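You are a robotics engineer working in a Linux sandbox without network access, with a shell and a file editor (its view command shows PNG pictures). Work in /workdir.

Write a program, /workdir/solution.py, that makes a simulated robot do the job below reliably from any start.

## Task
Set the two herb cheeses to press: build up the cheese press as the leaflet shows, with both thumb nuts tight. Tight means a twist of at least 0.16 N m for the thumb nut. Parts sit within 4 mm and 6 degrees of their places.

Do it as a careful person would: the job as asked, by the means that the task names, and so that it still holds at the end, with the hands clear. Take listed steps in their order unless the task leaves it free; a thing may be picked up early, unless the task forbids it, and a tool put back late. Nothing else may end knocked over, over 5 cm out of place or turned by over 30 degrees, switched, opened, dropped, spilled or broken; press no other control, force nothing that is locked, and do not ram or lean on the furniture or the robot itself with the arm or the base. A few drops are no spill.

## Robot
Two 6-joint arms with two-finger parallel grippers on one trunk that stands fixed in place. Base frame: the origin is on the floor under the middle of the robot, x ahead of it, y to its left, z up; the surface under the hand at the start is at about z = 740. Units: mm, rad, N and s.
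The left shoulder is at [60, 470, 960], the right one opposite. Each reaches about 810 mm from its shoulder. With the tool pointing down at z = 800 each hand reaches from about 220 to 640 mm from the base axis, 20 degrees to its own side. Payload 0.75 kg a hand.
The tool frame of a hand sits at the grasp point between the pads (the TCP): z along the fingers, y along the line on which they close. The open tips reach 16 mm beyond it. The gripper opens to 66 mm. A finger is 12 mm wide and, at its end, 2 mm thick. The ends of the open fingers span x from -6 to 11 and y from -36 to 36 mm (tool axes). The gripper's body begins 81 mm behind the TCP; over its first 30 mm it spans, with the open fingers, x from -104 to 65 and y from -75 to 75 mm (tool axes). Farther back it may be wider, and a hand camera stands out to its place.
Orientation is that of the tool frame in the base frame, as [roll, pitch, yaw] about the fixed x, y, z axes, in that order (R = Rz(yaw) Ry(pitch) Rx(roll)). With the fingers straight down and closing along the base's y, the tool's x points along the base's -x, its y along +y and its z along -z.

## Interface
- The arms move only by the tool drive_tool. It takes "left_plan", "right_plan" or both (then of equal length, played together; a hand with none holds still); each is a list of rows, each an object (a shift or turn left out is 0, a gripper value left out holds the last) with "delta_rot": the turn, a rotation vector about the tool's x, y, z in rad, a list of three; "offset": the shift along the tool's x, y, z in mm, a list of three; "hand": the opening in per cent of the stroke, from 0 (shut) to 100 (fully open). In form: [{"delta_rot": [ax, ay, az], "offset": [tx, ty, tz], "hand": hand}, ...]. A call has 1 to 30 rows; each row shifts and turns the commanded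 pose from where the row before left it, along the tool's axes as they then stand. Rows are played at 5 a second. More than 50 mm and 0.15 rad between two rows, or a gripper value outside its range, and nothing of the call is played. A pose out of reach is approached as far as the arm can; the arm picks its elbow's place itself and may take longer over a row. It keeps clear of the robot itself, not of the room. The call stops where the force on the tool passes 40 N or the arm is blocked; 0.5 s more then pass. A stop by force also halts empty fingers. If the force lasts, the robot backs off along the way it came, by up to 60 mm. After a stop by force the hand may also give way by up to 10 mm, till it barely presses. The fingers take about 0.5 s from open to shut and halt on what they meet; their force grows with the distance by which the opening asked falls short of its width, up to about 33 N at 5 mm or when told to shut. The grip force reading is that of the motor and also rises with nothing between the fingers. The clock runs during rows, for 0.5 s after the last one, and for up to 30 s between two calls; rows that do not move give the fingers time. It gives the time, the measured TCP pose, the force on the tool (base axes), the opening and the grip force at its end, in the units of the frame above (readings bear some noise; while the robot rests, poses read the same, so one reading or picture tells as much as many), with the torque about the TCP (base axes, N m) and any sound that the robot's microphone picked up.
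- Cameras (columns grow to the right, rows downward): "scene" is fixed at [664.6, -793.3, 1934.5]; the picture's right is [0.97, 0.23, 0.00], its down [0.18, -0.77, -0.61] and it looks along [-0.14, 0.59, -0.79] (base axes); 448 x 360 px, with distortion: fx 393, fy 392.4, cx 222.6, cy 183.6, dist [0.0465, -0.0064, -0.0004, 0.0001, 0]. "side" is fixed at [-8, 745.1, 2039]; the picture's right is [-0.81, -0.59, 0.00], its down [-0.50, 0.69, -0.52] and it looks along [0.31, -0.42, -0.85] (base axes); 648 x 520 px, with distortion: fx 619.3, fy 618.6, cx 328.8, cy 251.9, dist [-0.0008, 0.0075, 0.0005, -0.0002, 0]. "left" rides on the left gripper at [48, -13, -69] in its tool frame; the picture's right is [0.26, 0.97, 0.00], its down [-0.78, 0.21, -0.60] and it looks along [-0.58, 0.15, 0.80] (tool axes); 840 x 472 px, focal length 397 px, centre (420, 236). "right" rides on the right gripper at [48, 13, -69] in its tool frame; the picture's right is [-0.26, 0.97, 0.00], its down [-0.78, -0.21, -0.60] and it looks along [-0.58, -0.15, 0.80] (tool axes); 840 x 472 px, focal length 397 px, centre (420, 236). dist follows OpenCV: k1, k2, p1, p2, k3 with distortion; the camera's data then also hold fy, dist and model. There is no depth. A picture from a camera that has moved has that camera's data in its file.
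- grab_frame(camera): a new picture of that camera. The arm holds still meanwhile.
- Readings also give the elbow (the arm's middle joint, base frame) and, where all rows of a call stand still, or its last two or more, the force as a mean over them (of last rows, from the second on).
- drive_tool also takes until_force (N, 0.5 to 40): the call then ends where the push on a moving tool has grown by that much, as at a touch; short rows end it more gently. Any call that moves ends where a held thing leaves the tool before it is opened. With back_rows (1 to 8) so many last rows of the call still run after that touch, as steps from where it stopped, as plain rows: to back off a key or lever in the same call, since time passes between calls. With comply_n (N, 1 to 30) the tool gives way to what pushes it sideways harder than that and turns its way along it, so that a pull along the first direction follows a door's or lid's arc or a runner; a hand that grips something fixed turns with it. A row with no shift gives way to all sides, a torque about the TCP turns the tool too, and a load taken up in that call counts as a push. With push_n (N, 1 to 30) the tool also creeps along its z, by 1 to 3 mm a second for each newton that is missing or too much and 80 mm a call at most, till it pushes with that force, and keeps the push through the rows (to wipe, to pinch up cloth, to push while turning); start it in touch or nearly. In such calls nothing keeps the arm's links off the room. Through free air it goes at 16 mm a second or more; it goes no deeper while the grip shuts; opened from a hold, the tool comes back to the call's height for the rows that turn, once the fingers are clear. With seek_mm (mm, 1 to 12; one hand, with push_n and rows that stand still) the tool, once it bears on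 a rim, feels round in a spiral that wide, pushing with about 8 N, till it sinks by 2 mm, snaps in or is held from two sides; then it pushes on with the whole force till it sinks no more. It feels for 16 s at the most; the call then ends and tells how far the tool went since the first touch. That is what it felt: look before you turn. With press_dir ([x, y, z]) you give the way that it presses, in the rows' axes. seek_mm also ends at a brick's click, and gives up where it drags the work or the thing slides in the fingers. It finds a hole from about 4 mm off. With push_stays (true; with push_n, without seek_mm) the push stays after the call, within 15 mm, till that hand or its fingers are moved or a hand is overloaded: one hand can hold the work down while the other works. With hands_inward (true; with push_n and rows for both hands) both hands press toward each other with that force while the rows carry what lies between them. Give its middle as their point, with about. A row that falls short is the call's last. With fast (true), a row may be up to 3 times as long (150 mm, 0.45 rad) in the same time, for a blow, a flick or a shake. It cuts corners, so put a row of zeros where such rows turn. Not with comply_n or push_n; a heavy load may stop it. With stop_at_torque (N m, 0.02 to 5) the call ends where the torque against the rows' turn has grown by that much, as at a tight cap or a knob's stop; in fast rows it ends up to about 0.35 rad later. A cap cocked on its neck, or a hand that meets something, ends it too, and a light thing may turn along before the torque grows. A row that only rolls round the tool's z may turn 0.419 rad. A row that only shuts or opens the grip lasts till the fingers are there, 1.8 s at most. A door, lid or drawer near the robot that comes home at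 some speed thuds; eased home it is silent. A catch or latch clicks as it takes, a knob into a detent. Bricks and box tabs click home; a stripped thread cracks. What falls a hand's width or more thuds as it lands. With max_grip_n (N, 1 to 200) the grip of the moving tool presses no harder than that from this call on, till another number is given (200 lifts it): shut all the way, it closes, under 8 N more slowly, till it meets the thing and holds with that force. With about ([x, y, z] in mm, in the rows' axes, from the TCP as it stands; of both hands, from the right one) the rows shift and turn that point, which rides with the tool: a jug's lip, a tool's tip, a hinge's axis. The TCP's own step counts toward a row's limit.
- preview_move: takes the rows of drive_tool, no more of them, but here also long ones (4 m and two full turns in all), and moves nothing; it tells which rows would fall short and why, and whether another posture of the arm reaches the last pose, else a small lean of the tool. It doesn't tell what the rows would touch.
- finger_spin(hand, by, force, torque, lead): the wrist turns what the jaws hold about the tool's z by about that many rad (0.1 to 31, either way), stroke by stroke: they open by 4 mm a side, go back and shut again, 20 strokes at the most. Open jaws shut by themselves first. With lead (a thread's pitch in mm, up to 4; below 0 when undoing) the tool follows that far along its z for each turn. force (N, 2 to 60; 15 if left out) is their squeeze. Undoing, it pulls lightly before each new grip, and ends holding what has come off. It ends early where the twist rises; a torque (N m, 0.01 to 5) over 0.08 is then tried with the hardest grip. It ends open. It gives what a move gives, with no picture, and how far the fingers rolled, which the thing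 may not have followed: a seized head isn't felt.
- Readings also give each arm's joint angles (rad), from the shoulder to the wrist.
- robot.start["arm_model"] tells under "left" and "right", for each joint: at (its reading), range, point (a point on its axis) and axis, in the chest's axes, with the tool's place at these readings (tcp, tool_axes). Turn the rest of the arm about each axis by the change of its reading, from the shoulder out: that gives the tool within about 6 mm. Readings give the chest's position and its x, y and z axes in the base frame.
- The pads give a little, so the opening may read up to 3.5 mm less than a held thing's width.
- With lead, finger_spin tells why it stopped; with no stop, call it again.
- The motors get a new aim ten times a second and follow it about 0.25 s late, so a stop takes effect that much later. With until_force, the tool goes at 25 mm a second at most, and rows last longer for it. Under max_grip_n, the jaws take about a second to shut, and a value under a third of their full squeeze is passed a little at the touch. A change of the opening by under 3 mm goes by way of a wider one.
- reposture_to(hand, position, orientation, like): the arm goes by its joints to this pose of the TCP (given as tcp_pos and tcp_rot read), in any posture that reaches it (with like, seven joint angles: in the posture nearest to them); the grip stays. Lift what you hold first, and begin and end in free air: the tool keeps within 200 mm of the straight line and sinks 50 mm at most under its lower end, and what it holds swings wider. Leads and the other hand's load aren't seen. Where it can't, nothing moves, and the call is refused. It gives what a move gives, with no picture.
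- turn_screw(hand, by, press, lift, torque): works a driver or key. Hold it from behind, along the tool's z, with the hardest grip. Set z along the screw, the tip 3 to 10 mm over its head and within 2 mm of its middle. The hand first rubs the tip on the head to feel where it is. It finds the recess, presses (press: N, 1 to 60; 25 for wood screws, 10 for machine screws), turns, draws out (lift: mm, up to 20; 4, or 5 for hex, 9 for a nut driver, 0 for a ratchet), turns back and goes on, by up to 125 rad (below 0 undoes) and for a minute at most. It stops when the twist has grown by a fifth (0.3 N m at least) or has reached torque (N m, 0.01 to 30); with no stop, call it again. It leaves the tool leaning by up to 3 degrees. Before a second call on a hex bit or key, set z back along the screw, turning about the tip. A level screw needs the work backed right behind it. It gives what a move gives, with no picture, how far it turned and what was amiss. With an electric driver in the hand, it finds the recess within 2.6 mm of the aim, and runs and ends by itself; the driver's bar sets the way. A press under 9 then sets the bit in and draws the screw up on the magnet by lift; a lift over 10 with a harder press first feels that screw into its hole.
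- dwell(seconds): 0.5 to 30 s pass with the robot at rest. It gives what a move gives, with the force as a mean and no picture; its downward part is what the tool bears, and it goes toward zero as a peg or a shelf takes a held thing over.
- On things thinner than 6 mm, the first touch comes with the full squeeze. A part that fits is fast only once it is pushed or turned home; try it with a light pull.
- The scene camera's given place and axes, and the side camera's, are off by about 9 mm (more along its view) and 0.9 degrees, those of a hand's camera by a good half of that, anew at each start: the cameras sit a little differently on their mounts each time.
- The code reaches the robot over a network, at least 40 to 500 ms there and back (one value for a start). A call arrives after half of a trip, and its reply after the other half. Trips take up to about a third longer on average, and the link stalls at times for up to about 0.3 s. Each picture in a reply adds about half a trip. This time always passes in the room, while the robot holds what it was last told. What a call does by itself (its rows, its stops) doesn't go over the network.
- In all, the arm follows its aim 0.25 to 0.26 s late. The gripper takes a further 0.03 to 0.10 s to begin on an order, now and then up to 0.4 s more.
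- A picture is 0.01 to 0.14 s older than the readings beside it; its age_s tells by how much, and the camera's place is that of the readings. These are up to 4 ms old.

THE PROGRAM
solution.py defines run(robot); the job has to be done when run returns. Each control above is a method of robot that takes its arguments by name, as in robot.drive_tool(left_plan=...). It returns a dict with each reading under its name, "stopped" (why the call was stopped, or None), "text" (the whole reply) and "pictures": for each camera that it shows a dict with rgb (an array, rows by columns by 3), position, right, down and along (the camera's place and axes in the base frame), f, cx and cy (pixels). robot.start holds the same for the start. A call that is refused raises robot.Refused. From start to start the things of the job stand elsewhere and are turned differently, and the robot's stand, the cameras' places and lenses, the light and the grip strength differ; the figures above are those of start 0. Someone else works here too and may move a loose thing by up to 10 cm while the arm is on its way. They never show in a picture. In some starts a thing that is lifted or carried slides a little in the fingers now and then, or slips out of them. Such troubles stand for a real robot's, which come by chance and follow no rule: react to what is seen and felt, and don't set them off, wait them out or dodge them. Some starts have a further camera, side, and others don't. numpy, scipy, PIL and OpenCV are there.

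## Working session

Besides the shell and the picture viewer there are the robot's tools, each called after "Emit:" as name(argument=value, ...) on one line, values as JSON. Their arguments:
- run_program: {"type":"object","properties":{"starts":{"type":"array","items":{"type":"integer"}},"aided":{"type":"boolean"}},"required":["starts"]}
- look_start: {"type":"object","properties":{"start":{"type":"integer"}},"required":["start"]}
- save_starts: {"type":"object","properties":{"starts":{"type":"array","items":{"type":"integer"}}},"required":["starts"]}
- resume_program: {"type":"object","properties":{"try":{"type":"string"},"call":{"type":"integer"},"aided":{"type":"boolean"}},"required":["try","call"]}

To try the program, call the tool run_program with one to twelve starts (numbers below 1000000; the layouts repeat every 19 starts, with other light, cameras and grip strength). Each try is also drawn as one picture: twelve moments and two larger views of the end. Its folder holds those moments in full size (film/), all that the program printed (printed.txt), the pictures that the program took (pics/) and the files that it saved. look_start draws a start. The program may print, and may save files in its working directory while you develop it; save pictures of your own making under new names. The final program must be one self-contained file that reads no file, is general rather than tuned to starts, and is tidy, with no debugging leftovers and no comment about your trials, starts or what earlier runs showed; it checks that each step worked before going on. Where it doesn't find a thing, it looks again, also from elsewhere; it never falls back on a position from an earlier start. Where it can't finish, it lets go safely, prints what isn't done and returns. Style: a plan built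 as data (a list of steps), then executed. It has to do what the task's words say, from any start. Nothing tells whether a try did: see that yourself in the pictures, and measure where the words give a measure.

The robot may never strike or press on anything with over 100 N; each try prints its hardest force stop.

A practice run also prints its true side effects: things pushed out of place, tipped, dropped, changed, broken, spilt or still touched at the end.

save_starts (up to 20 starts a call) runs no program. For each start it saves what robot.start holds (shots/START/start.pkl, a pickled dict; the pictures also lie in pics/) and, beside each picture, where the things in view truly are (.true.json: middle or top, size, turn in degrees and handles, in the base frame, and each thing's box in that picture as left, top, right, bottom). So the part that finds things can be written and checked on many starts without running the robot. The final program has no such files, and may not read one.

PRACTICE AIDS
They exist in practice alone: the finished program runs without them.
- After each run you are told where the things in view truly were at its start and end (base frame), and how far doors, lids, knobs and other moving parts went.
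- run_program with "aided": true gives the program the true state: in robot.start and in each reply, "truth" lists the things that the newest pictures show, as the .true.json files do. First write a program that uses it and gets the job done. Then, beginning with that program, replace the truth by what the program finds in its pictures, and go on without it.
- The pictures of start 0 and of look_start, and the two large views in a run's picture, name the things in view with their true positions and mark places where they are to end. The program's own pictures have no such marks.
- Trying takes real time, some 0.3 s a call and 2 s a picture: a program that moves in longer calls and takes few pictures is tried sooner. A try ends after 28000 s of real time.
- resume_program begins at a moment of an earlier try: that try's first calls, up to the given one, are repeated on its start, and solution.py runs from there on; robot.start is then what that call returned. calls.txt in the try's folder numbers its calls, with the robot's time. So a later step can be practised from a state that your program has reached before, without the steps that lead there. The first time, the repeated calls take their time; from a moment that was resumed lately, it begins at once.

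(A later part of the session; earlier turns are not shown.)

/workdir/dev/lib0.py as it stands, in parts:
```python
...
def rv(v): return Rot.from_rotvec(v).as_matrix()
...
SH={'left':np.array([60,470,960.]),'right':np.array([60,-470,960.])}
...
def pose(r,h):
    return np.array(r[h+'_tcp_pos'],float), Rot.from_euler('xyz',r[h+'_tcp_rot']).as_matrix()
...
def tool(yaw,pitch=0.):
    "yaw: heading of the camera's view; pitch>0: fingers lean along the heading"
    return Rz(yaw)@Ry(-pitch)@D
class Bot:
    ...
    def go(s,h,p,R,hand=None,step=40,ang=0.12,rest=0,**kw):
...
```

```bash
cd /workdir; cat runs/009_start8/printed.txt | sed 's/  */ /g' | cut -d']' -f1,2
```

```text
r 0.010 [ 2.8 5.2 -1.5 18.8 5.2 1.2] [ 7.2 4.8 -8.5 -8.8 4.8 8.8
r 0.020 [ 13.3 18.4 -11.9 35.8 16. 5.6] [ 6.7 1.6 -8.1 -15.8 4. 14.4
r 0.025 [ 18.2 22.5 -18.2 38.4 23.1 11.3] [ 6.8 2.5 -6.8 -13.4 1.9 13.7
r 0.030 [ 22.9 23.5 -19.4 38.5 25. 15. ] [ 7.1 6.5 -10.6 -8.5 5. 15. 
r 0.032 [ 26.1 27.1 -25.1 43.7 31.8 22.8] [ 5.9 4.9 -6.9 -11.7 0.2 9.2
r 0.034 [ 27.2 27. -26.6 43.5 31.4 22. ] [ 6.8 7. -7.4 -9.5 2.6 12. 
r 0.036 [ 30. 31.6 -27.6 47.4 33.5 22.7] [ 6. 4.4 -8.4 -11.4 2.5 13.3
r 0.036 [ 30.3 32.2 -28.9 47.4 34.4 23.1] [ 5.7 3.8 -7.1 -11.4 1.6 12.9
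r 0.050 [ 49.3 43.7 -40.5 55.1 46.1 45.6] [ 0.7 6.3 -9.5 -5.1 3.9 4.4
r 0.050 [ 49.6 44.2 -41.4 55.1 46.5 46. ] [ 0.4 5.8 -8.6 -5.1 3.5 4. 
r 0.040 [ 46.2 44.5 -42. 56.9 39.9 41.3] [ -6.2 -4.5 2. -16.9 0.1 -1.3
r 0.035 [ 42.6 43.9 -40.5 46.9 36.7 35.8] [ -7.6 -8.9 5.5 -11.9 -1.7 -0.8
r 0.030 [ 32.7 38.3 -33.1 47.4 28.4 23.3] [ -2.7 -8.3 3.1 -17.4 1.6 6.7
r 0.025 [ 31.9 36. -29.3 38.9 24.2 22.8] [ -6.9 -11. 4.3 -13.9 0.8 2.2
r 0.020 [ 27.4 30.5 -26.5 31.4 20.3 22.2] [ -7.4 -10.5 6.5 -11.4 -0.3 -2.2
r 0.018 [ 24.6 27.3 -23. 31.3 20. 19.4] [ -6.6 -9.3 5. -13.3 -2. -1.4
r 0.016 [ 19.7 22.7 -18.8 32.3 12.5 14.9] [ -3.7 -6.7 2.8 -16.3 3.5 1.1
r 0.014 [ 15.8 18.7 -14.8 32.2 11.6 11. ] [ -1.8 -4.7 0.8 -18.2 2.4 3. 
r 0.000 [ 1.1 6.7 -1.5 21.1 -2.2 -7.1] [ -1.1 -6.7 1.5 -21.1 2.2 7.1
r 0.000 [ 0.7 6.6 -1. 21.1 -2.6 -7.4] [ -0.7 -6.6 1. -21.1 2.6 7.4
r -0.040 [-35.7 -30.9 37.9 -21.5 -44.9 -45.6] [ -4.3 -9.1 2.1 -18.5 4.9 5.6
r -0.040 [-35.7 -31.3 38.7 -21.5 -45.4 -45.6] [ -4.3 -8.7 1.3 -18.5 5.4 5.6
r 0.000 [ -7.5 -5.6 8.5 12.7 -2.7 -15.2] [ 7.5 5.6 -8.5 -12.7 2.7 15.2
r 0.000 [ -7.1 -4.9 7.3 12.7 -2.3 -12.6] [ 7.1 4.9 -7.3 -12.7 2.3 12.6
r 0.000 [ -7.1 -5.7 7.8 12.7 -4. -12.6] [ 7.1 5.7 -7.8 -12.7 4. 12.6

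r 0.010 [ 3.4 11.2 -6.6 21.1 12.9 5.7] [ 6.6 -1.2 -3.4 -11.1 -2.9 4.3
r 0.020 [ 13.5 22.4 -17.6 32.4 24.9 12.5] [ 6.5 -2.4 -2.4 -12.4 -4.9 7.5
r 0.025 [ 20.1 27. -22.3 31.5 26.6 20.3] [ 4.9 -2. -2.7 -6.5 -1.6 4.7
r 0.030 [ 22.8 35.3 -32.8 40. 37.2 21.6] [ 7.2 -5.3 2.8 -10. -7.2 8.4
r 0.032 [ 25.4 35.8 -34.2 39.8 38.1 24.3] [ 6.6 -3.8 2.2 -7.8 -6.1 7.7
r 0.034 [ 29.5 34.8 -31.6 40.3 32.2 29. ] [ 4.5 -0.8 -2.4 -6.3 1.8 5. 
r 0.036 [ 29.8 36.1 -33. 47.1 33.4 30.8] [ 6.2 -0.1 -3. -11.1 2.6 5.2
r 0.036 [ 30. 36.2 -32.8 47.1 33.1 31. ] [ 6. -0.2 -3.2 -11.1 2.9 5. 
r 0.050 [ 43.8 49.2 -42.1 59.5 49. 41. ] [ 6.2 0.8 -7.9 -9.5 1. 9. 
r 0.050 [ 44.2 49.7 -43.1 59.4 49.4 41.4] [ 5.8 0.3 -6.9 -9.4 0.6 8.6
r 0.040 [ 44.3 49.4 -43.7 48.4 48.6 42.8] [-4.3 -9.4 3.7 -8.4 -8.6 -2.8
r 0.035 [ 39.4 50.9 -45.7 48.3 45.3 37.8] [ -4.4 -15.9 10.7 -13.3 -10.3 -2.8
r 0.030 [ 33.1 49.5 -42. 47.5 38.1 31.1] [ -3.1 -19.5 12. -17.5 -8.1 -1.1
r 0.025 [ 30.6 50.1 -42.1 37.6 36. 30.8] [ -5.6 -25.1 17.1 -12.6 -11. -5.8
r 0.020 [ 25.8 48.4 -28.7 34.8 20. 24.7] [ -5.8 -28.4 8.7 -14.8 -0. -4.7
r 0.018 [ 22.4 47. -25.5 34.7 20.5 20.4] [ -4.4 -29. 7.5 -16.7 -2.5 -2.4
r 0.016 [ 19.8 46.6 -26.5 33. 20.6 18.2] [ -3.8 -30.6 10.5 -17. -4.6 -2.2
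r 0.014 [ 17. 46.4 -26.4 32.3 20.9 13.6] [ -3. -32.4 12.4 -18.3 -6.9 0.4
r 0.000 [ 1.3 28.1 -3.3 15.8 -0.2 3.3] [ -1.3 -28.1 3.3 -15.8 0.2 -3.3
r 0.000 [ 1.1 27.6 -2.7 15.8 -0.3 3.1] [ -1.1 -27.6 2.7 -15.8 0.3 -3.1
r -0.040 [-38.8 -7.3 27.8 -27.9 -32.8 -36.8] [ -1.2 -32.7 12.2 -12.1 -7.2 -3.2
r -0.040 [-38.8 -7.9 28.2 -27.9 -32.6 -36.8] [ -1.2 -32.1 11.8 -12.1 -7.4 -3.2
r 0.000 [ -2.4 -0.5 7.6 9.1 -3.1 -10.4] [ 2.4 0.5 -7.6 -9.1 3.1 10.4
r 0.000 [-2.8 4.7 0.5 9.7 4. -7.9] [ 2.8 -4.7 -0.5 -9.7 -4. 7.9
r 0.000 [-2.7 5.1 -0.3 9.7 4.4 -7.7] [ 2.7 -5.1 0.3 -9.7 -4.4 7.7

r 0.010 [ 8.7 11.4 -6.5 16.6 12.8 7.9] [ 1.3 -1.4 -3.5 -6.6 -2.8 2.1
r 0.020 [ 16.2 20.6 -11.3 35.8 20.8 9.3] [ 3.8 -0.6 -8.7 -15.8 -0.8 10.7
r 0.025 [ 19.4 26.4 -20.6 42.9 33.9 12.3] [ 5.6 -1.4 -4.4 -17.9 -8.9 12.7
r 0.030 [ 25.8 31.8 -25.8 46.8 37.1 17.7] [ 4.2 -1.8 -4.2 -16.8 -7.1 12.3
r 0.032 [ 27.8 34.6 -27.6 46.3 37.9 22.5] [ 4.2 -2.6 -4.4 -14.3 -5.9 9.5
r 0.034 [ 30.1 36.2 -30.3 44.6 40.7 27.8] [ 3.9 -2.2 -3.7 -10.6 -6.7 6.2
r 0.036 [ 29.4 38.9 -34.1 52.2 41.6 23.9] [ 6.6 -2.9 -1.9 -16.2 -5.6 12.1
r 0.036 [ 29.5 39.3 -34.9 52.1 42. 24.2] [ 6.5 -3.3 -1.1 -16.1 -6. 11.8
r 0.050 [ 46.6 49.1 -41.5 64.7 50.9 36.6] [ 3.4 0.9 -8.5 -14.7 -0.9 13.4
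r 0.050 [ 46.7 49.3 -42.4 64.5 51.5 36.9] [ 3.3 0.7 -7.6 -14.5 -1.5 13.1
r 0.040 [ 46.6 49.9 -44.8 55.7 54. 37.4] [ -6.6 -9.9 4.8 -15.7 -14. 2.6
r 0.035 [ 40.4 49.1 -40.1 54.2 36.9 29.2] [ -5.4 -14.1 5.1 -19.2 -1.9 5.8
r 0.030 [ 36.9 49.2 -39.8 48.9 37.1 26.7] [ -6.9 -19.2 9.8 -18.9 -7.1 3.3
r 0.025 [ 31.5 49.1 -27.6 40.1 27.9 20.7] [ -6.5 -24.1 2.6 -15.1 -2.9 4.3
r 0.020 [ 23.5 48.1 -27. 44.5 28.6 10.3] [ -3.5 -28.1 7. -24.5 -8.6 9.7
r 0.018 [ 24.2 46.1 -20.2 38.6 18.8 14.3] [ -6.2 -28.1 2.2 -20.6 -0.8 3.7
r 0.016 [ 20.9 46.1 -20.9 39.5 19.8 9. ] [ -4.9 -30.1 4.9 -23.5 -3.8 7. 
r 0.014 [ 17.9 42.7 -18. 41.6 18.5 2.9] [ -3.9 -28.7 4. -27.6 -4.5 11.1
r 0.000 [ 5.3 32.9 -11.1 19. 11.1 -2.9] [ -5.3 -32.9 11.1 -19. -11.1 2.9
r 0.000 [ 5.3 28.8 -3.9 15. 5. -2.4] [ -5.3 -28.8 3.9 -15. -5. 2.4
r -0.040 [-38.7 -10.9 34.8 -22. -33.6 -42.6] [ -1.3 -29.1 5.2 -18. -6.4 2.6
r -0.040 [-38.9 -11.2 34.6 -21.8 -33.2 -42.9] [ -1.1 -28.8 5.4 -18.2 -6.8 2.9
r 0.000 [ 1. 2.6 4.6 15.1 4.9 -9.7] [ -1. -2.6 -4.6 -15.1 -4.9 9.7
r 0.000 [ 1.6 3.4 2.3 12.9 6.3 -5.8] [ -1.6 -3.4 -2.3 -12.9 -6.3 5.8
r 0.000 [ 1.6 4. 0.8 12.9 7.2 -5.8] [ -1.6 -4. -0.8 -12.9 -7.2 5.8

l 0.010 [ 8.5 9.1 -1.2 -6. 9.2 11.1] [ 1.5 0.9 -8.8 16. 0.8 -1.1
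l 0.020 [ 18.5 19.9 -11. 3.5 19.9 24.8] [ 1.5 0.1 -9. 16.5 0.1 -4.8
l 0.025 [ 23.2 29.9 -26.2 6.4 36. 28.1] [ 1.8 -4.9 1.2 18.6 -11. -3.1
l 0.030 [ 28.2 32.5 -24.3 18.3 32.1 33.8] [ 1.8 -2.5 -5.7 11.7 -2.1 -3.8
l 0.032 [ 29.4 32.3 -24.5 19.9 30.3 36.1] [ 2.6 -0.3 -7.5 12.1 1.7 -4.1
l 0.034 [ 31.2 33.1 -24.8 20. 29.8 35.8] [ 2.8 0.9 -9.2 14. 4.2 -1.8
l 0.036 [ 31.5 36.2 -30. 21.4 40.8 35.6] [ 4.5 -0.2 -6. 14.6 -4.8 0.4
l 0.036 [ 31.8 35.5 -29.1 21.3 38.8 35.9] [ 4.2 0.5 -6.9 14.7 -2.8 0.1
l 0.050 [ 48.1 50.5 -44.2 31.2 57.6 54.6] [ 1.9 -0.5 -5.8 18.8 -7.6 -4.6
l 0.050 [ 48.3 50.9 -45.6 31.1 58.6 54.9] [ 1.7 -0.9 -4.4 18.9 -8.6 -4.9
l 0.040 [ 42.4 51.4 -46.9 31.5 50.7 48.5] [ -2.4 -11.4 6.9 8.5 -10.7 -8.5
l 0.035 [ 38.4 50. -39.4 24.2 36.1 44.8] [ -3.4 -15. 4.4 10.8 -1.1 -9.8
l 0.030 [ 36.3 50.9 -40.1 16.3 33.2 46.8] [ -6.3 -20.9 10.1 13.7 -3.2 -16.8
l 0.025 [ 29.1 49.5 -36.1 17.7 32.8 38.9] [ -4.1 -24.5 11.1 7.3 -7.8 -13.9
l 0.020 [ 24. 46.9 -32.8 11.5 26.6 30.1] [ -4. -26.9 12.8 8.5 -6.6 -10.1
l 0.018 [ 23.7 42.6 -27.2 4.4 23.5 27.6] [ -5.7 -24.6 9.2 13.6 -5.5 -9.6
l 0.016 [ 23.2 42.1 -26.8 4.1 23.5 29.2] [ -7.2 -26.1 10.8 11.9 -7.5 -13.2
l 0.014 [ 20.1 38.1 -25.7 -1. 25.6 27.9] [ -6.1 -24.1 11.7 15. -11.6 -13.9
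l 0.000 [ 5.7 22.9 -9. -12.7 8.2 12.8] [ -5.7 -22.9 9. 12.7 -8.2 -12.8
l 0.000 [ 5.7 22.1 -8.1 -12.7 8. 12.8] [ -5.7 -22.1 8.1 12.7 -8. -12.8
l -0.040 [-37.2 -20.6 33.9 -47.1 -35.1 -26.4] [ -2.8 -19.4 6.1 7.1 -4.9 -13.6
l -0.040 [-37.2 -22.3 36.2 -47.2 -35.8 -26.4] [ -2.8 -17.7 3.8 7.2 -4.2 -13.6
l 0.000 [ 3.3 -1.2 8. -14.5 5.3 5.6] [-3.3 1.2 -8. 14.5 -5.3 -5.6
l 0.000 [ 3.5 -0.3 5.6 -14.5 7.7 5.8] [-3.5 0.3 -5.6 14.5 -7.7 -5.8
l 0.000 [ 3.5 -0.1 4.9 -14.5 8.2 5.7] [-3.5 0.1 -4.9 14.5 -8.2 -5.7
```

```bash
cd /workdir; cat > solution.py <<'E'
import sys,os
sys.path.insert(0,'/workdir/dev')
from lib0 import *
def run(robot):
    b=Bot(robot);I=[0,1,3,4,5,6];rng=np.random.default_rng(0);h='right'
    b.go('left',[250,520,1000],tool(0.))
    for k in range(12):
        r,t=[(400,0),(560,0),(640,.45)][k%3];a=rng.uniform(-.3,.1)
        g=SH[h]+[r*np.cos(a),r*np.sin(a),-50];R=tool(a,t)
        b.go(h,g+[0,0,35]+rng.normal(size=3)*[10,10,0]-15*np.array([np.cos(a),np.sin(a),0]),R)
        b.go(h,g+[0,0,25],R,step=10)
        b.go(h,g+[0,0,6],R,step=5,rest=1)
        mode=k//3;out=[]
        for it in range(7):
            p,Rr=pose(b.r,h);e=g-p;out.append('%.1f,%.1f,%.1f'%(*e[:2],-e[2]))
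            if np.hypot(*e[:2])<.35:break
            cp,cR=b.cmd[h];e[2]=0
            if mode==0 or (mode==2 and np.hypot(*e[:2])>2.5): b.go(h,cp+e,cR,rest=1)
            elif mode==3:
                w=np.cross(cR[:,2],e)/200*.6;b.go(h,cp+e,rv(w)@cR,rest=1)
            else:
                w=np.cross(cR[:,2],e)/200;b.go(h,cp+e,rv(w)@cR,rest=1)
        out.append('|')
        for it in range(4):
            cp,cR=b.cmd[h];b.go(h,cp-[0,0,3],cR,step=1.5,rest=1);e=g-pose(b.r,h)[0];out.append('%.1f,%.1f,%.1f'%(*e[:2],-e[2]))
        print(mode,r,'  '.join(out),np.degrees(Rot.from_matrix(pose(b.r,h)[1]@R.T).as_rotvec()))
E
```

```text
(no output)
```

Emit:
run_program(starts=[8])

```text
start 8: the program ran to its end; ended at 228 s after 156 calls; force stops 0; side effects: none; picture: runs/010_start8/film.png
truly, at the start (base frame, mm): cheese press base middle [373.0, -13.0, 830.0], turned 47.0 degrees; whey tray middle [359.0, 313.0, 751.0], turned 4.0 degrees; draining grid middle [600.0, 244.0, 757.0], turned 16.0 degrees; pressing bar middle [671.0, -429.0, 748.0], turned -173.0 degrees; cheese mould middle [373.0, 441.0, 770.0], turned -70.0 degrees; herb cheese middle [492.0, -454.0, 763.0], turned -14.0 degrees; wooden follower middle [557.0, -176.0, 760.0], turned -84.0 degrees; press spring middle [534.0, -237.0, 758.0], turned 129.0 degrees; brass washer middle [535.0, -561.0, 743.0], turned 26.0 degrees; cheese mould middle [607.0, 397.0, 770.0], turned -58.0 degrees; herb cheese middle [605.0, -537.0, 763.0], turned 178.0 degrees; wooden follower middle [613.0, -76.0, 760.0], turned -156.0 degrees; press spring middle [574.0, -343.0, 758.0], turned 113.0 degrees; brass washer middle [348.0, -349.0, 743.0], turned -177.0 degrees; thumb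 nut middle [297.0, -468.0, 749.0], turned 162.0 degrees; thumb nut middle [608.0, -255.0, 749.0], turned 62.0 degrees
truly, at the end (base frame, mm): cheese press base middle [373.0, -13.0, 830.0], turned 47.0 degrees; whey tray middle [359.0, 313.0, 751.0], turned 4.0 degrees; draining grid middle [600.0, 244.0, 757.0], turned 16.0 degrees; pressing bar middle [671.0, -429.0, 748.0], turned -173.0 degrees; cheese mould middle [373.0, 441.0, 770.0], turned -70.0 degrees; herb cheese middle [492.0, -454.0, 763.0], turned -14.0 degrees; wooden follower middle [557.0, -176.0, 760.0], turned -84.0 degrees; press spring middle [534.0, -237.0, 758.0], turned 129.0 degrees; brass washer middle [535.0, -561.0, 743.0], turned 26.0 degrees; cheese mould middle [607.0, 397.0, 770.0], turned -58.0 degrees; herb cheese middle [605.0, -537.0, 763.0], turned 178.0 degrees; wooden follower middle [613.0, -76.0, 760.0], turned -156.0 degrees; press spring middle [574.0, -343.0, 758.0], turned 113.0 degrees; brass washer middle [348.0, -349.0, 743.0], turned -177.0 degrees; thumb nut middle [297.0, -468.0, 749.0], turned 162.0 degrees; thumb nut middle [608.0, -255.0, 749.0], turned 62.0 degrees
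0 400 -1.5,-2.9,9.3  -0.1,-1.3,7.6  0.6,0.4,6.8  0.7,0.4,6.7  1.0,0.5,6.6  1.1,0.4,6.5  0.4,0.4,5.7  |  -0.9,0.4,4.3  -2.8,0.3,2.7  -3.7,0.5,-0.0  -3.5,0.4,-2.3 [ 0.59 -0.43  0.1 ]
0 560 -1.0,-3.3,8.6  0.0,-2.0,4.8  0.4,0.4,3.6  0.4,0.5,3.5  1.0,0.4,4.4  0.3,0.6,3.3  0.2,0.6,3.4  |  -0.8,0.7,3.3  -2.5,0.7,2.4  -2.8,0.7,-0.2  -3.0,0.7,-3.3 [ 0.73 -0.38 -0.32]
0 640 -0.3,1.3,7.3  0.1,0.1,5.8  |  0.7,-0.2,2.6  -0.1,-0.1,1.0  -0.4,-0.2,-1.8  -0.5,-0.5,-5.4 [ 0.76 -0.01 -0.21]
1 400 -1.6,-0.0,8.8  0.6,-0.1,7.5  0.7,-0.2,7.3  -0.5,-0.4,7.1  0.3,-0.1,6.8  0.3,0.1,6.4  |  -1.1,0.5,5.3  -1.2,0.7,2.8  -0.6,0.6,-0.7  -0.3,0.6,-3.5 [ 0.22 -0.28 -0.14]
1 560 -0.5,-3.4,7.6  -0.5,-0.9,6.5  0.9,0.2,4.9  1.3,0.3,3.5  -1.8,0.2,3.6  1.6,0.2,2.7  -1.1,0.2,2.5  |  -0.4,0.3,-0.3  0.0,0.2,-2.8  -0.3,0.3,-5.5  -0.1,0.3,-8.7 [-0.33  0.1   0.02]
1 640 1.1,0.1,3.8  0.4,0.2,1.8  0.4,0.1,1.5  1.0,-0.1,-1.0  -1.0,-1.6,-0.0  -0.7,-0.2,-0.3  0.3,-0.5,-3.1  |  0.9,1.0,-2.9  -0.7,1.3,-2.2  -0.3,1.0,-5.6  -0.8,1.0,-7.6 [ 0.23 -0.43  0.06]
2 400 -0.1,0.9,7.3  0.4,-0.2,6.4  0.5,-0.3,5.9  0.6,-0.4,6.0  0.9,0.2,5.0  -1.9,0.3,5.1  0.2,-0.3,4.8  |  -0.6,-0.4,4.2  -0.6,-0.5,1.4  -0.8,-0.6,-1.4  -0.6,-0.5,-4.5 [ 0.74 -0.73 -0.21]
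2 560 -0.2,1.4,6.8  0.8,0.3,5.0  1.3,0.2,3.2  0.4,0.2,2.2  -0.3,-0.9,2.3  -0.8,-0.6,2.2  -1.4,-0.7,1.7  |  0.8,0.7,-1.9  0.5,0.7,-3.3  1.2,0.5,-7.4  0.2,0.4,-8.1 [ 0.72 -0.02 -0.22]
2 640 -0.7,-4.9,4.0  0.8,-0.6,2.2  0.5,-0.4,2.2  0.6,-0.2,1.0  -1.2,1.1,0.7  0.7,0.6,-1.3  0.8,0.7,-1.3  |  -1.5,0.1,-0.6  -1.7,0.3,-2.9  -1.0,0.2,-5.8  -0.8,0.3,-9.0 [ 1.24 -0.68 -0.11]
3 400 -0.3,-3.9,7.8  1.1,-0.8,5.8  1.1,0.1,5.3  1.2,0.1,4.1  0.1,0.7,3.7  -0.0,0.2,3.7  |  -1.2,0.4,3.7  -2.3,0.9,1.2  -2.8,0.8,-2.1  -3.1,0.9,-4.9 [-0.01 -0.92 -0.05]
3 560 0.3,-2.4,7.1  0.8,-1.5,4.3  -0.0,-0.5,2.5  -0.0,-0.4,2.3  -0.0,-0.2,2.3  |  -1.3,-0.1,2.0  -0.2,0.7,-3.5  -0.8,0.8,-4.6  -0.5,1.1,-8.0 [ 0.19 -0.19 -0.36]
3 640 0.1,-3.4,5.7  2.3,-1.8,-0.6  1.1,0.2,-0.5  -0.1,0.7,-0.0  -0.2,0.8,0.1  -0.5,1.0,0.2  -0.5,-0.2,0.3  |  -1.7,0.1,0.6  -1.2,0.1,-3.1  -0.9,0.2,-6.1  -1.3,0.3,-6.6 [ 0.3  -0.28 -0.31]
```

```bash
cd /workdir; ls; ls dev runs; cat dev/lib0.py
```

```text
dev
pics
runs
shots
solution.py
start0
view
dev:
__pycache__
ba.pkl
ba.py
fing.pkl
kin0.py
lib0.py
sheet.py
t1.py
t2.py
t3.py
t4.py
t5.py
t6.py
vis0.py

runs:
002_start16
003_start0
004_start0
005_start0
006_start0
007_start0
007_start11
007_start4
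008_start0
009_start8
010_start8
import numpy as np, time, pickle, os
from scipy.spatial.transform import Rotation as Rot
np.set_printoptions(precision=2,suppress=True,linewidth=170)
def rv(v): return Rot.from_rotvec(v).as_matrix()
def Rz(a): return rv([0,0,a])
def Ry(a): return rv([0,a,0])
def Rx(a): return rv([a,0,0])
SH={'left':np.array([60,470,960.]),'right':np.array([60,-470,960.])}
SG={'left':-1,'right':1}
D=np.diag([-1.,1,-1])
def fk(h,q):
    s=SG[h]
    R=Rz(s*q[0])@Ry(q[1]);p=SH[h]+R@[59.55,0,300]
    R=R@Ry(q[3]);p=p+R@[0,0,300]
    R=R@Rz(s*q[4])@Ry(q[5])@Rz(s*q[6])
    return p+R@[0,0,199.7],R
def ik(h,p,R):
    s=SG[h];w=p-R[:,2]*199.7-SH[h]
    a=np.arctan2(w[1],w[0]);r=np.hypot(w[0],w[1]);d=np.linalg.norm(w)
    L1=np.hypot(59.55,300);o=np.arctan2(59.55,300)
    c=(d*d-L1*L1-9e4)/(2*L1*300)
    if abs(c)>1: return None
    e=np.arccos(c)
    q1=np.arctan2(r,w[2])-np.arctan2(300*np.sin(e),L1+300*np.cos(e))-o
    q3=e+o
    M=(Rz(a)@Ry(q1+q3)).T@R
    q5=np.arccos(np.clip(M[2,2],-1,1));q4=np.arctan2(M[1,2],M[0,2]);q6=np.arctan2(M[2,1],-M[2,0])
    return np.array([s*a,q1,0,q3,s*q4,q5,s*q6])
def pose(r,h):
    return np.array(r[h+'_tcp_pos'],float), Rot.from_euler('xyz',r[h+'_tcp_rot']).as_matrix()
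def rows(p0,R0,p1,R1,step=40,ang=0.12):
    w=Rot.from_matrix(R0.T@R1).as_rotvec()
    n=int(max(1,np.ceil(np.linalg.norm(p1-p0)/step),np.ceil(np.linalg.norm(w)/ang)))
    out=[];R=R0
    for i in range(n):
        out.append(dict(offset=(R.T@(p1-p0)/n).tolist(),delta_rot=(w/n).tolist()))
        R=R@rv(w/n)
    return out
def tool(yaw,pitch=0.):
    "yaw: heading of the camera's view; pitch>0: fingers lean along the heading"
    return Rz(yaw)@Ry(-pitch)@D
class Bot:
    def __init__(s,robot):
        s.robot=robot;s.r=robot.start;s.log=[]
        s.cmd={h:pose(s.r,h) for h in SH}
    def go(s,h,p,R,hand=None,step=40,ang=0.12,rest=0,**kw):
        p=np.array(p,float)
        if ik(h,p,R) is None: print('UNREACHABLE',h,p);return None
        L=rows(*s.cmd[h],p,R,step,ang)+[{} for _ in range(rest)]
        if hand is not None: L[0]['hand']=hand
        while L:
            s.r=s.robot.drive_tool(**{h+'_plan':L[:30]},**kw);L=L[30:]
            if s.r['stopped']: print('STOP',s.r['stopped']);break
        s.cmd[h]=(p,R)
        s.extra()
        return s.r
    def extra(s):
        for l in s.r['text'].split('\n'):
            k=l.split(':')[0]
            if not(k=='t' or k.startswith(('left_','right_','chest')) or 'joints allow' in k): print('   >>',l)
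    def err(s,h):
        p,R=pose(s.r,h);return p-s.cmd[h][0],np.degrees(Rot.from_matrix(R@s.cmd[h][1].T).as_rotvec())
    def grab(s,c,tag=''):
        g=s.robot.grab_frame(camera=c)
        s.log.append(dict(cam=c,tag=tag,pic=g['pictures'][c],truth=g.get('truth'),r={k:v for k,v in s.r.items() if k not in('pictures','truth','text')},cmd=dict(s.cmd)))
        return g
    def save(s,n='log.pkl'): pickle.dump(s.log,open(n,'wb'))
CAMP={'left':np.array([48,-13,-69.]),'right':np.array([48,13,-69.])}
def look(h,target,dist,yaw,pitch,ang=0.3):
    "tool pose that sees target at dist, ang rad off the tool z in the xz plane"
    R=tool(yaw,pitch)
    d=np.array([-np.sin(ang),-np.sign(CAMP[h][1])*0.27*np.sin(ang),np.cos(ang)]);d/=np.linalg.norm(d)
    return np.array(target,float)-R@(CAMP[h]+d*dist),R
def az(h,p): return np.arctan2(p[1]-SH[h][1],p[0]-SH[h][0])
```

```bash
cd /workdir; cat dev/vis0.py; cat dev/sheet.py; cat solution.py
```

```text
import numpy as np, cv2, pickle
from scipy.spatial import ConvexHull
from lib0 import *
def ring(r,z,c=(0,0),n=40):
    a=np.arange(n)*2*np.pi/n
    return np.c_[c[0]+r*np.cos(a),c[1]+r*np.sin(a),np.full(n,z)]
def rrect(a,b,r,z,c=(0,0)):
    t=np.linspace(0,np.pi/2,5);o=[]
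    for k,(sx,sy) in enumerate([(1,1),(-1,1),(-1,-1),(1,-1)]):
        o.append(np.c_[c[0]+sx*(a/2-r)+r*np.cos(t+k*np.pi/2),c[1]+sy*(b/2-r)+r*np.sin(t+k*np.pi/2),np.full(5,z)])
    return np.vstack(o)
class Solid:
    def __init__(s,V,tag=''):
        H=ConvexHull(V);s.V=V;s.eq=H.equations;s.tag=tag
        E=[]
        for i,nb in enumerate(H.neighbors):
            for k,j in enumerate(nb):
                if j>i and s.eq[i,:3]@s.eq[j,:3]<0.99999: E.append((*np.delete(H.simplices[i],k),i,j))
        s.E=np.array(E);s.pl=np.unique(s.eq.round(4),axis=0)
    def outline(s,eye):
        f=s.eq[:,:3]@eye+s.eq[:,3]>0
        E=s.E[f[s.E[:,2]]!=f[s.E[:,3]]]
        return s.V[E[:,0]],s.V[E[:,1]],s.eq[E[:,2],:3]+s.eq[E[:,3],:3]
    def hides(s,eye,X):
        a=s.pl[:,:3]@eye+s.pl[:,3]+0.05;d=(X-eye)@s.pl[:,:3].T
        with np.errstate(all='ignore'): t=-a/d
        t0=np.where(d<0,t,-np.inf).max(1);t1=np.where(d>0,t,np.inf).min(1)
        return (t0<t1)&(t0<1.002)&(t1>0)
def cyl(r,z0,z1,ch=0.3,c=(0,0),tag='',n=40):
    return Solid(np.vstack([ring(r-ch,z0,c,n),ring(r,z0+ch,c,n),ring(r,z1-ch,c,n),ring(r-ch,z1,c,n)]),tag)
def box(a,b,r,z0,z1,c=(0,0),tag='',ch=0.1):
    return Solid(np.vstack([rrect(a-2*ch,b-2*ch,r-ch,z0,c),rrect(a,b,r,z0+ch,c),rrect(a,b,r,z1-ch,c),rrect(a-2*ch,b-2*ch,r-ch,z1,c)]),tag)
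def models():
  return {
 'base':[box(250,120,10,0,10,ch=1)]+[cyl(4,16,181,1,(x,0),'rod',20) for x in(-108,108)],
 'tray':[box(170,90,6,0,22,ch=0.8)],
 'grid':[box(160,80,6,0,6,ch=0.8)]+[cyl(35,6,11,1,(x,0),'x') for x in(-40,40)]+[box(8,30,2,6,34,tag='x')],
 'mould':[cyl(30,0,60,0.8)],
 'cheese':[cyl(25.5,0,46,3)],
 'follower':[cyl(26,0,10,1.5),cyl(12,10,40,1.5)],
 'bar':[box(244,32,0.6,0,16,ch=0.5)],
 'spring':[cyl(8.7,0,36,1)],
 'washer':[cyl(12,0,6,0.3)],
 'nut':[cyl(15.3,0,18,0.5)],
 'slate':[box(160,75,10,0,8,ch=0.8)]}
M=models()
class Cam:
    def __init__(s,pic):
        s.p=np.array(pic['position'],float);R=np.c_[pic['right'],pic['down'],pic['along']]
        U,_,V=np.linalg.svd(R);s.R=U@V;s.f=pic['f'];s.c=np.array([pic['cx']-.5,pic['cy']-.5]);s.rgb=pic['rgb']
        s.img=cv2.GaussianBlur(s.rgb.astype(np.float32),(0,0),0.7)
        s.dark=cv2.dilate(cv2.morphologyEx((s.img.max(2)<60).astype(np.uint8),cv2.MORPH_OPEN,np.ones((9,9))),np.ones((11,11)))
    def proj(s,X):
        v=(X-s.p)@s.R;return v[:,:2]/v[:,2:]*s.f+s.c,v[:,2]
def samples(cam,o,objs,gap=4):
    eye=o['R'].T@(cam.p-o['p']);out=[]
    for S in M[o['k']]:
        if S.tag=='x':continue
        A,B,N=S.outline(eye)
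        a,za=cam.proj(A@o['R'].T+o['p']);b,zb=cam.proj(B@o['R'].T+o['p'])
        ok=(za>20)&(zb>20)
        if not ok.any(): continue
        A,B,N,a,b=A[ok],B[ok],N[ok],a[ok],b[ok]
        L=np.minimum(np.linalg.norm(b-a,axis=1),1000);c=np.r_[0,np.cumsum(L)];t=np.arange(gap/2,c[-1],gap)
        i=np.searchsorted(c,t)-1;X=A[i]+(B-A)[i]*((t-c[i])/L[i])[:,None]
        d=(b-a)[i];n=np.c_[d[:,1],-d[:,0]];n/=np.linalg.norm(n,axis=1)[:,None]
        m=np.cross((B-A)[i],X-eye);m*=np.sign((m*N[i]).sum(1))[:,None];m/=np.linalg.norm(m,axis=1)[:,None]
        W=X@o['R'].T+o['p'];u,z=cam.proj(W);u2,_=cam.proj(W+m@o['R'].T*0.1)
        n*=np.sign(((u2-u)*n).sum(1))[:,None]
        ok=(u[:,0]>4)&(u[:,0]<835)&(u[:,1]>4)&(u[:,1]<467)
        W,u,n,m=W[ok],u[ok],n[ok],m[ok]
        ok=cam.dark[u[:,1].astype(int),u[:,0].astype(int)]==0 if o['k']!='slate' else np.zeros(len(u),bool)
        for q in objs:
            e=q['R'].T@(cam.p-q['p']);Y=(W-q['p'])@q['R']
            for T in M[q['k']]:
                if T is S and q is o: continue
                if ok.any(): ok[ok]=~T.hides(e,Y[ok])
        out.append((W[ok],u[ok],n[ok],(m@o['R'].T)[ok]))
    if not out: return None
    return [np.vstack(x) for x in zip(*out)]
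def search(cam,u,n,w):
    t=np.arange(-w-1,w+1.01,0.5,dtype=np.float32)
    g=(u[:,None]+n[:,None]*t[None,:,None]).astype(np.float32)
    P=cv2.remap(cam.img,g[...,0],g[...,1],cv2.INTER_LINEAR,borderMode=cv2.BORDER_REPLICATE)
    D=P[:,2:]-P[:,:-2];G=np.linalg.norm(D-0.6*D.mean(2,keepdims=True),axis=2);t=t[1:-1]
    k=(G*np.exp(-0.5*(t/w)**2))[:,1:-1].argmax(1)+1;i=np.arange(len(u))
    a,b,c=G[i,k-1],G[i,k],G[i,k+1]
    return t[k]+0.5*np.clip(0.5*(a-c)/np.minimum(a-2*b+c,-1e-6),-1,1),(b>2.5)&(b>=a)&(b>=c)
def grad(cam,W,n):
    v=(W-cam.p)@cam.R
    g=np.c_[n,-(n*v[:,:2]).sum(1)/v[:,2]]*(cam.f/v[:,2:])
    return g@cam.R.T
def truth_objs(T):
    o=[]
    for t in T:
        k=t['name'].split()[-1]
        if k in M: o.append(dict(k=k,p=np.array([*t['centre'][:2],t['foot_top_z'][0]],float),R=Rz(np.radians(t['yaw'])),tilt=t['tilt']))
    return o
def fitcam(cam,objs,ws=(30,20,14,10,6,4,3,3,2,2)):
    p0,R0=cam.p.copy(),cam.R.copy()
    for w in ws:
        J=[];r=[];Wt=[]
        for o in objs:
            s=samples(cam,o,objs)
            if s is None or len(s[0])==0: continue
            W,u,n,m=s;d,ok=search(cam,u,n,w);g=grad(cam,W,n)
            J.append(-np.c_[g,np.cross(W-cam.p,g)][ok]);r.append(d[ok])
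        if not J: return None
        J=np.vstack(J);r=np.concatenate(r)
        Pi=np.diag([1/10**2]*3+[1/0.08**2]*3);x0=np.r_[p0-cam.p,Rot.from_matrix(R0@cam.R.T).as_rotvec()]
        x=np.zeros(6)
        for it in range(8):
            wt=1/(1+((r-J@x)/max(w/4,0.6))**2)*0.1/max(w/4,0.6)**2
            H=J.T@(J*wt[:,None])+Pi;x=np.linalg.solve(H,J.T@(wt*r)+Pi@x0)
        cam.p=cam.p+x[:3];cam.R=rv(x[3:])@cam.R
    return H,np.median(abs(r-J@x)),len(r)
def draw(cam,objs,sc=1):
    im=cv2.resize(cam.rgb[...,::-1].copy(),None,fx=sc,fy=sc,interpolation=cv2.INTER_CUBIC)
    for o in objs:
        s=samples(cam,o,objs)
        if s is None: continue
        for u in s[1]: cv2.circle(im,tuple(((u+.5)*sc).astype(int).tolist()),1 if sc>1 else 0,(255,0,255),-1)
    return im
import cv2,numpy as np,sys
def sheet(files,cols,out,scale=1.0,labels=None):
    ims=[cv2.imread(f) if isinstance(f,str) else f for f in files]
    ims=[cv2.resize(i,None,fx=scale,fy=scale,interpolation=cv2.INTER_CUBIC if scale>1 else cv2.INTER_AREA) for i in ims]
    h=max(i.shape[0] for i in ims);w=max(i.shape[1] for i in ims)
    rows=(len(ims)+cols-1)//cols
    S=np.zeros((rows*h,cols*w,3),np.uint8)
    for k,i in enumerate(ims):
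        r,c=divmod(k,cols);S[r*h:r*h+i.shape[0],c*w:c*w+i.shape[1]]=i
        cv2.putText(S,str(labels[k] if labels else k),(c*w+3,r*h+15),cv2.FONT_HERSHEY_SIMPLEX,0.5,(0,0,255),2)
    cv2.imwrite(out,S)
import sys,os
sys.path.insert(0,'/workdir/dev')
from lib0 import *
def run(robot):
    b=Bot(robot);I=[0,1,3,4,5,6];rng=np.random.default_rng(0);h='right'
    b.go('left',[250,520,1000],tool(0.))
    for k in range(12):
        r,t=[(400,0),(560,0),(640,.45)][k%3];a=rng.uniform(-.3,.1)
        g=SH[h]+[r*np.cos(a),r*np.sin(a),-50];R=tool(a,t)
        b.go(h,g+[0,0,35]+rng.normal(size=3)*[10,10,0]-15*np.array([np.cos(a),np.sin(a),0]),R)
        b.go(h,g+[0,0,25],R,step=10)
        b.go(h,g+[0,0,6],R,step=5,rest=1)
        mode=k//3;out=[]
        for it in range(7):
            p,Rr=pose(b.r,h);e=g-p;out.append('%.1f,%.1f,%.1f'%(*e[:2],-e[2]))
            if np.hypot(*e[:2])<.35:break
            cp,cR=b.cmd[h];e[2]=0
            if mode==0 or (mode==2 and np.hypot(*e[:2])>2.5): b.go(h,cp+e,cR,rest=1)
            elif mode==3:
                w=np.cross(cR[:,2],e)/200*.6;b.go(h,cp+e,rv(w)@cR,rest=1)
            else:
                w=np.cross(cR[:,2],e)/200;b.go(h,cp+e,rv(w)@cR,rest=1)
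        out.append('|')
        for it in range(4):
            cp,cR=b.cmd[h];b.go(h,cp-[0,0,3],cR,step=1.5,rest=1);e=g-pose(b.r,h)[0];out.append('%.1f,%.1f,%.1f'%(*e[:2],-e[2]))
        print(mode,r,'  '.join(out),np.degrees(Rot.from_matrix(pose(b.r,h)[1]@R.T).as_rotvec()))
```

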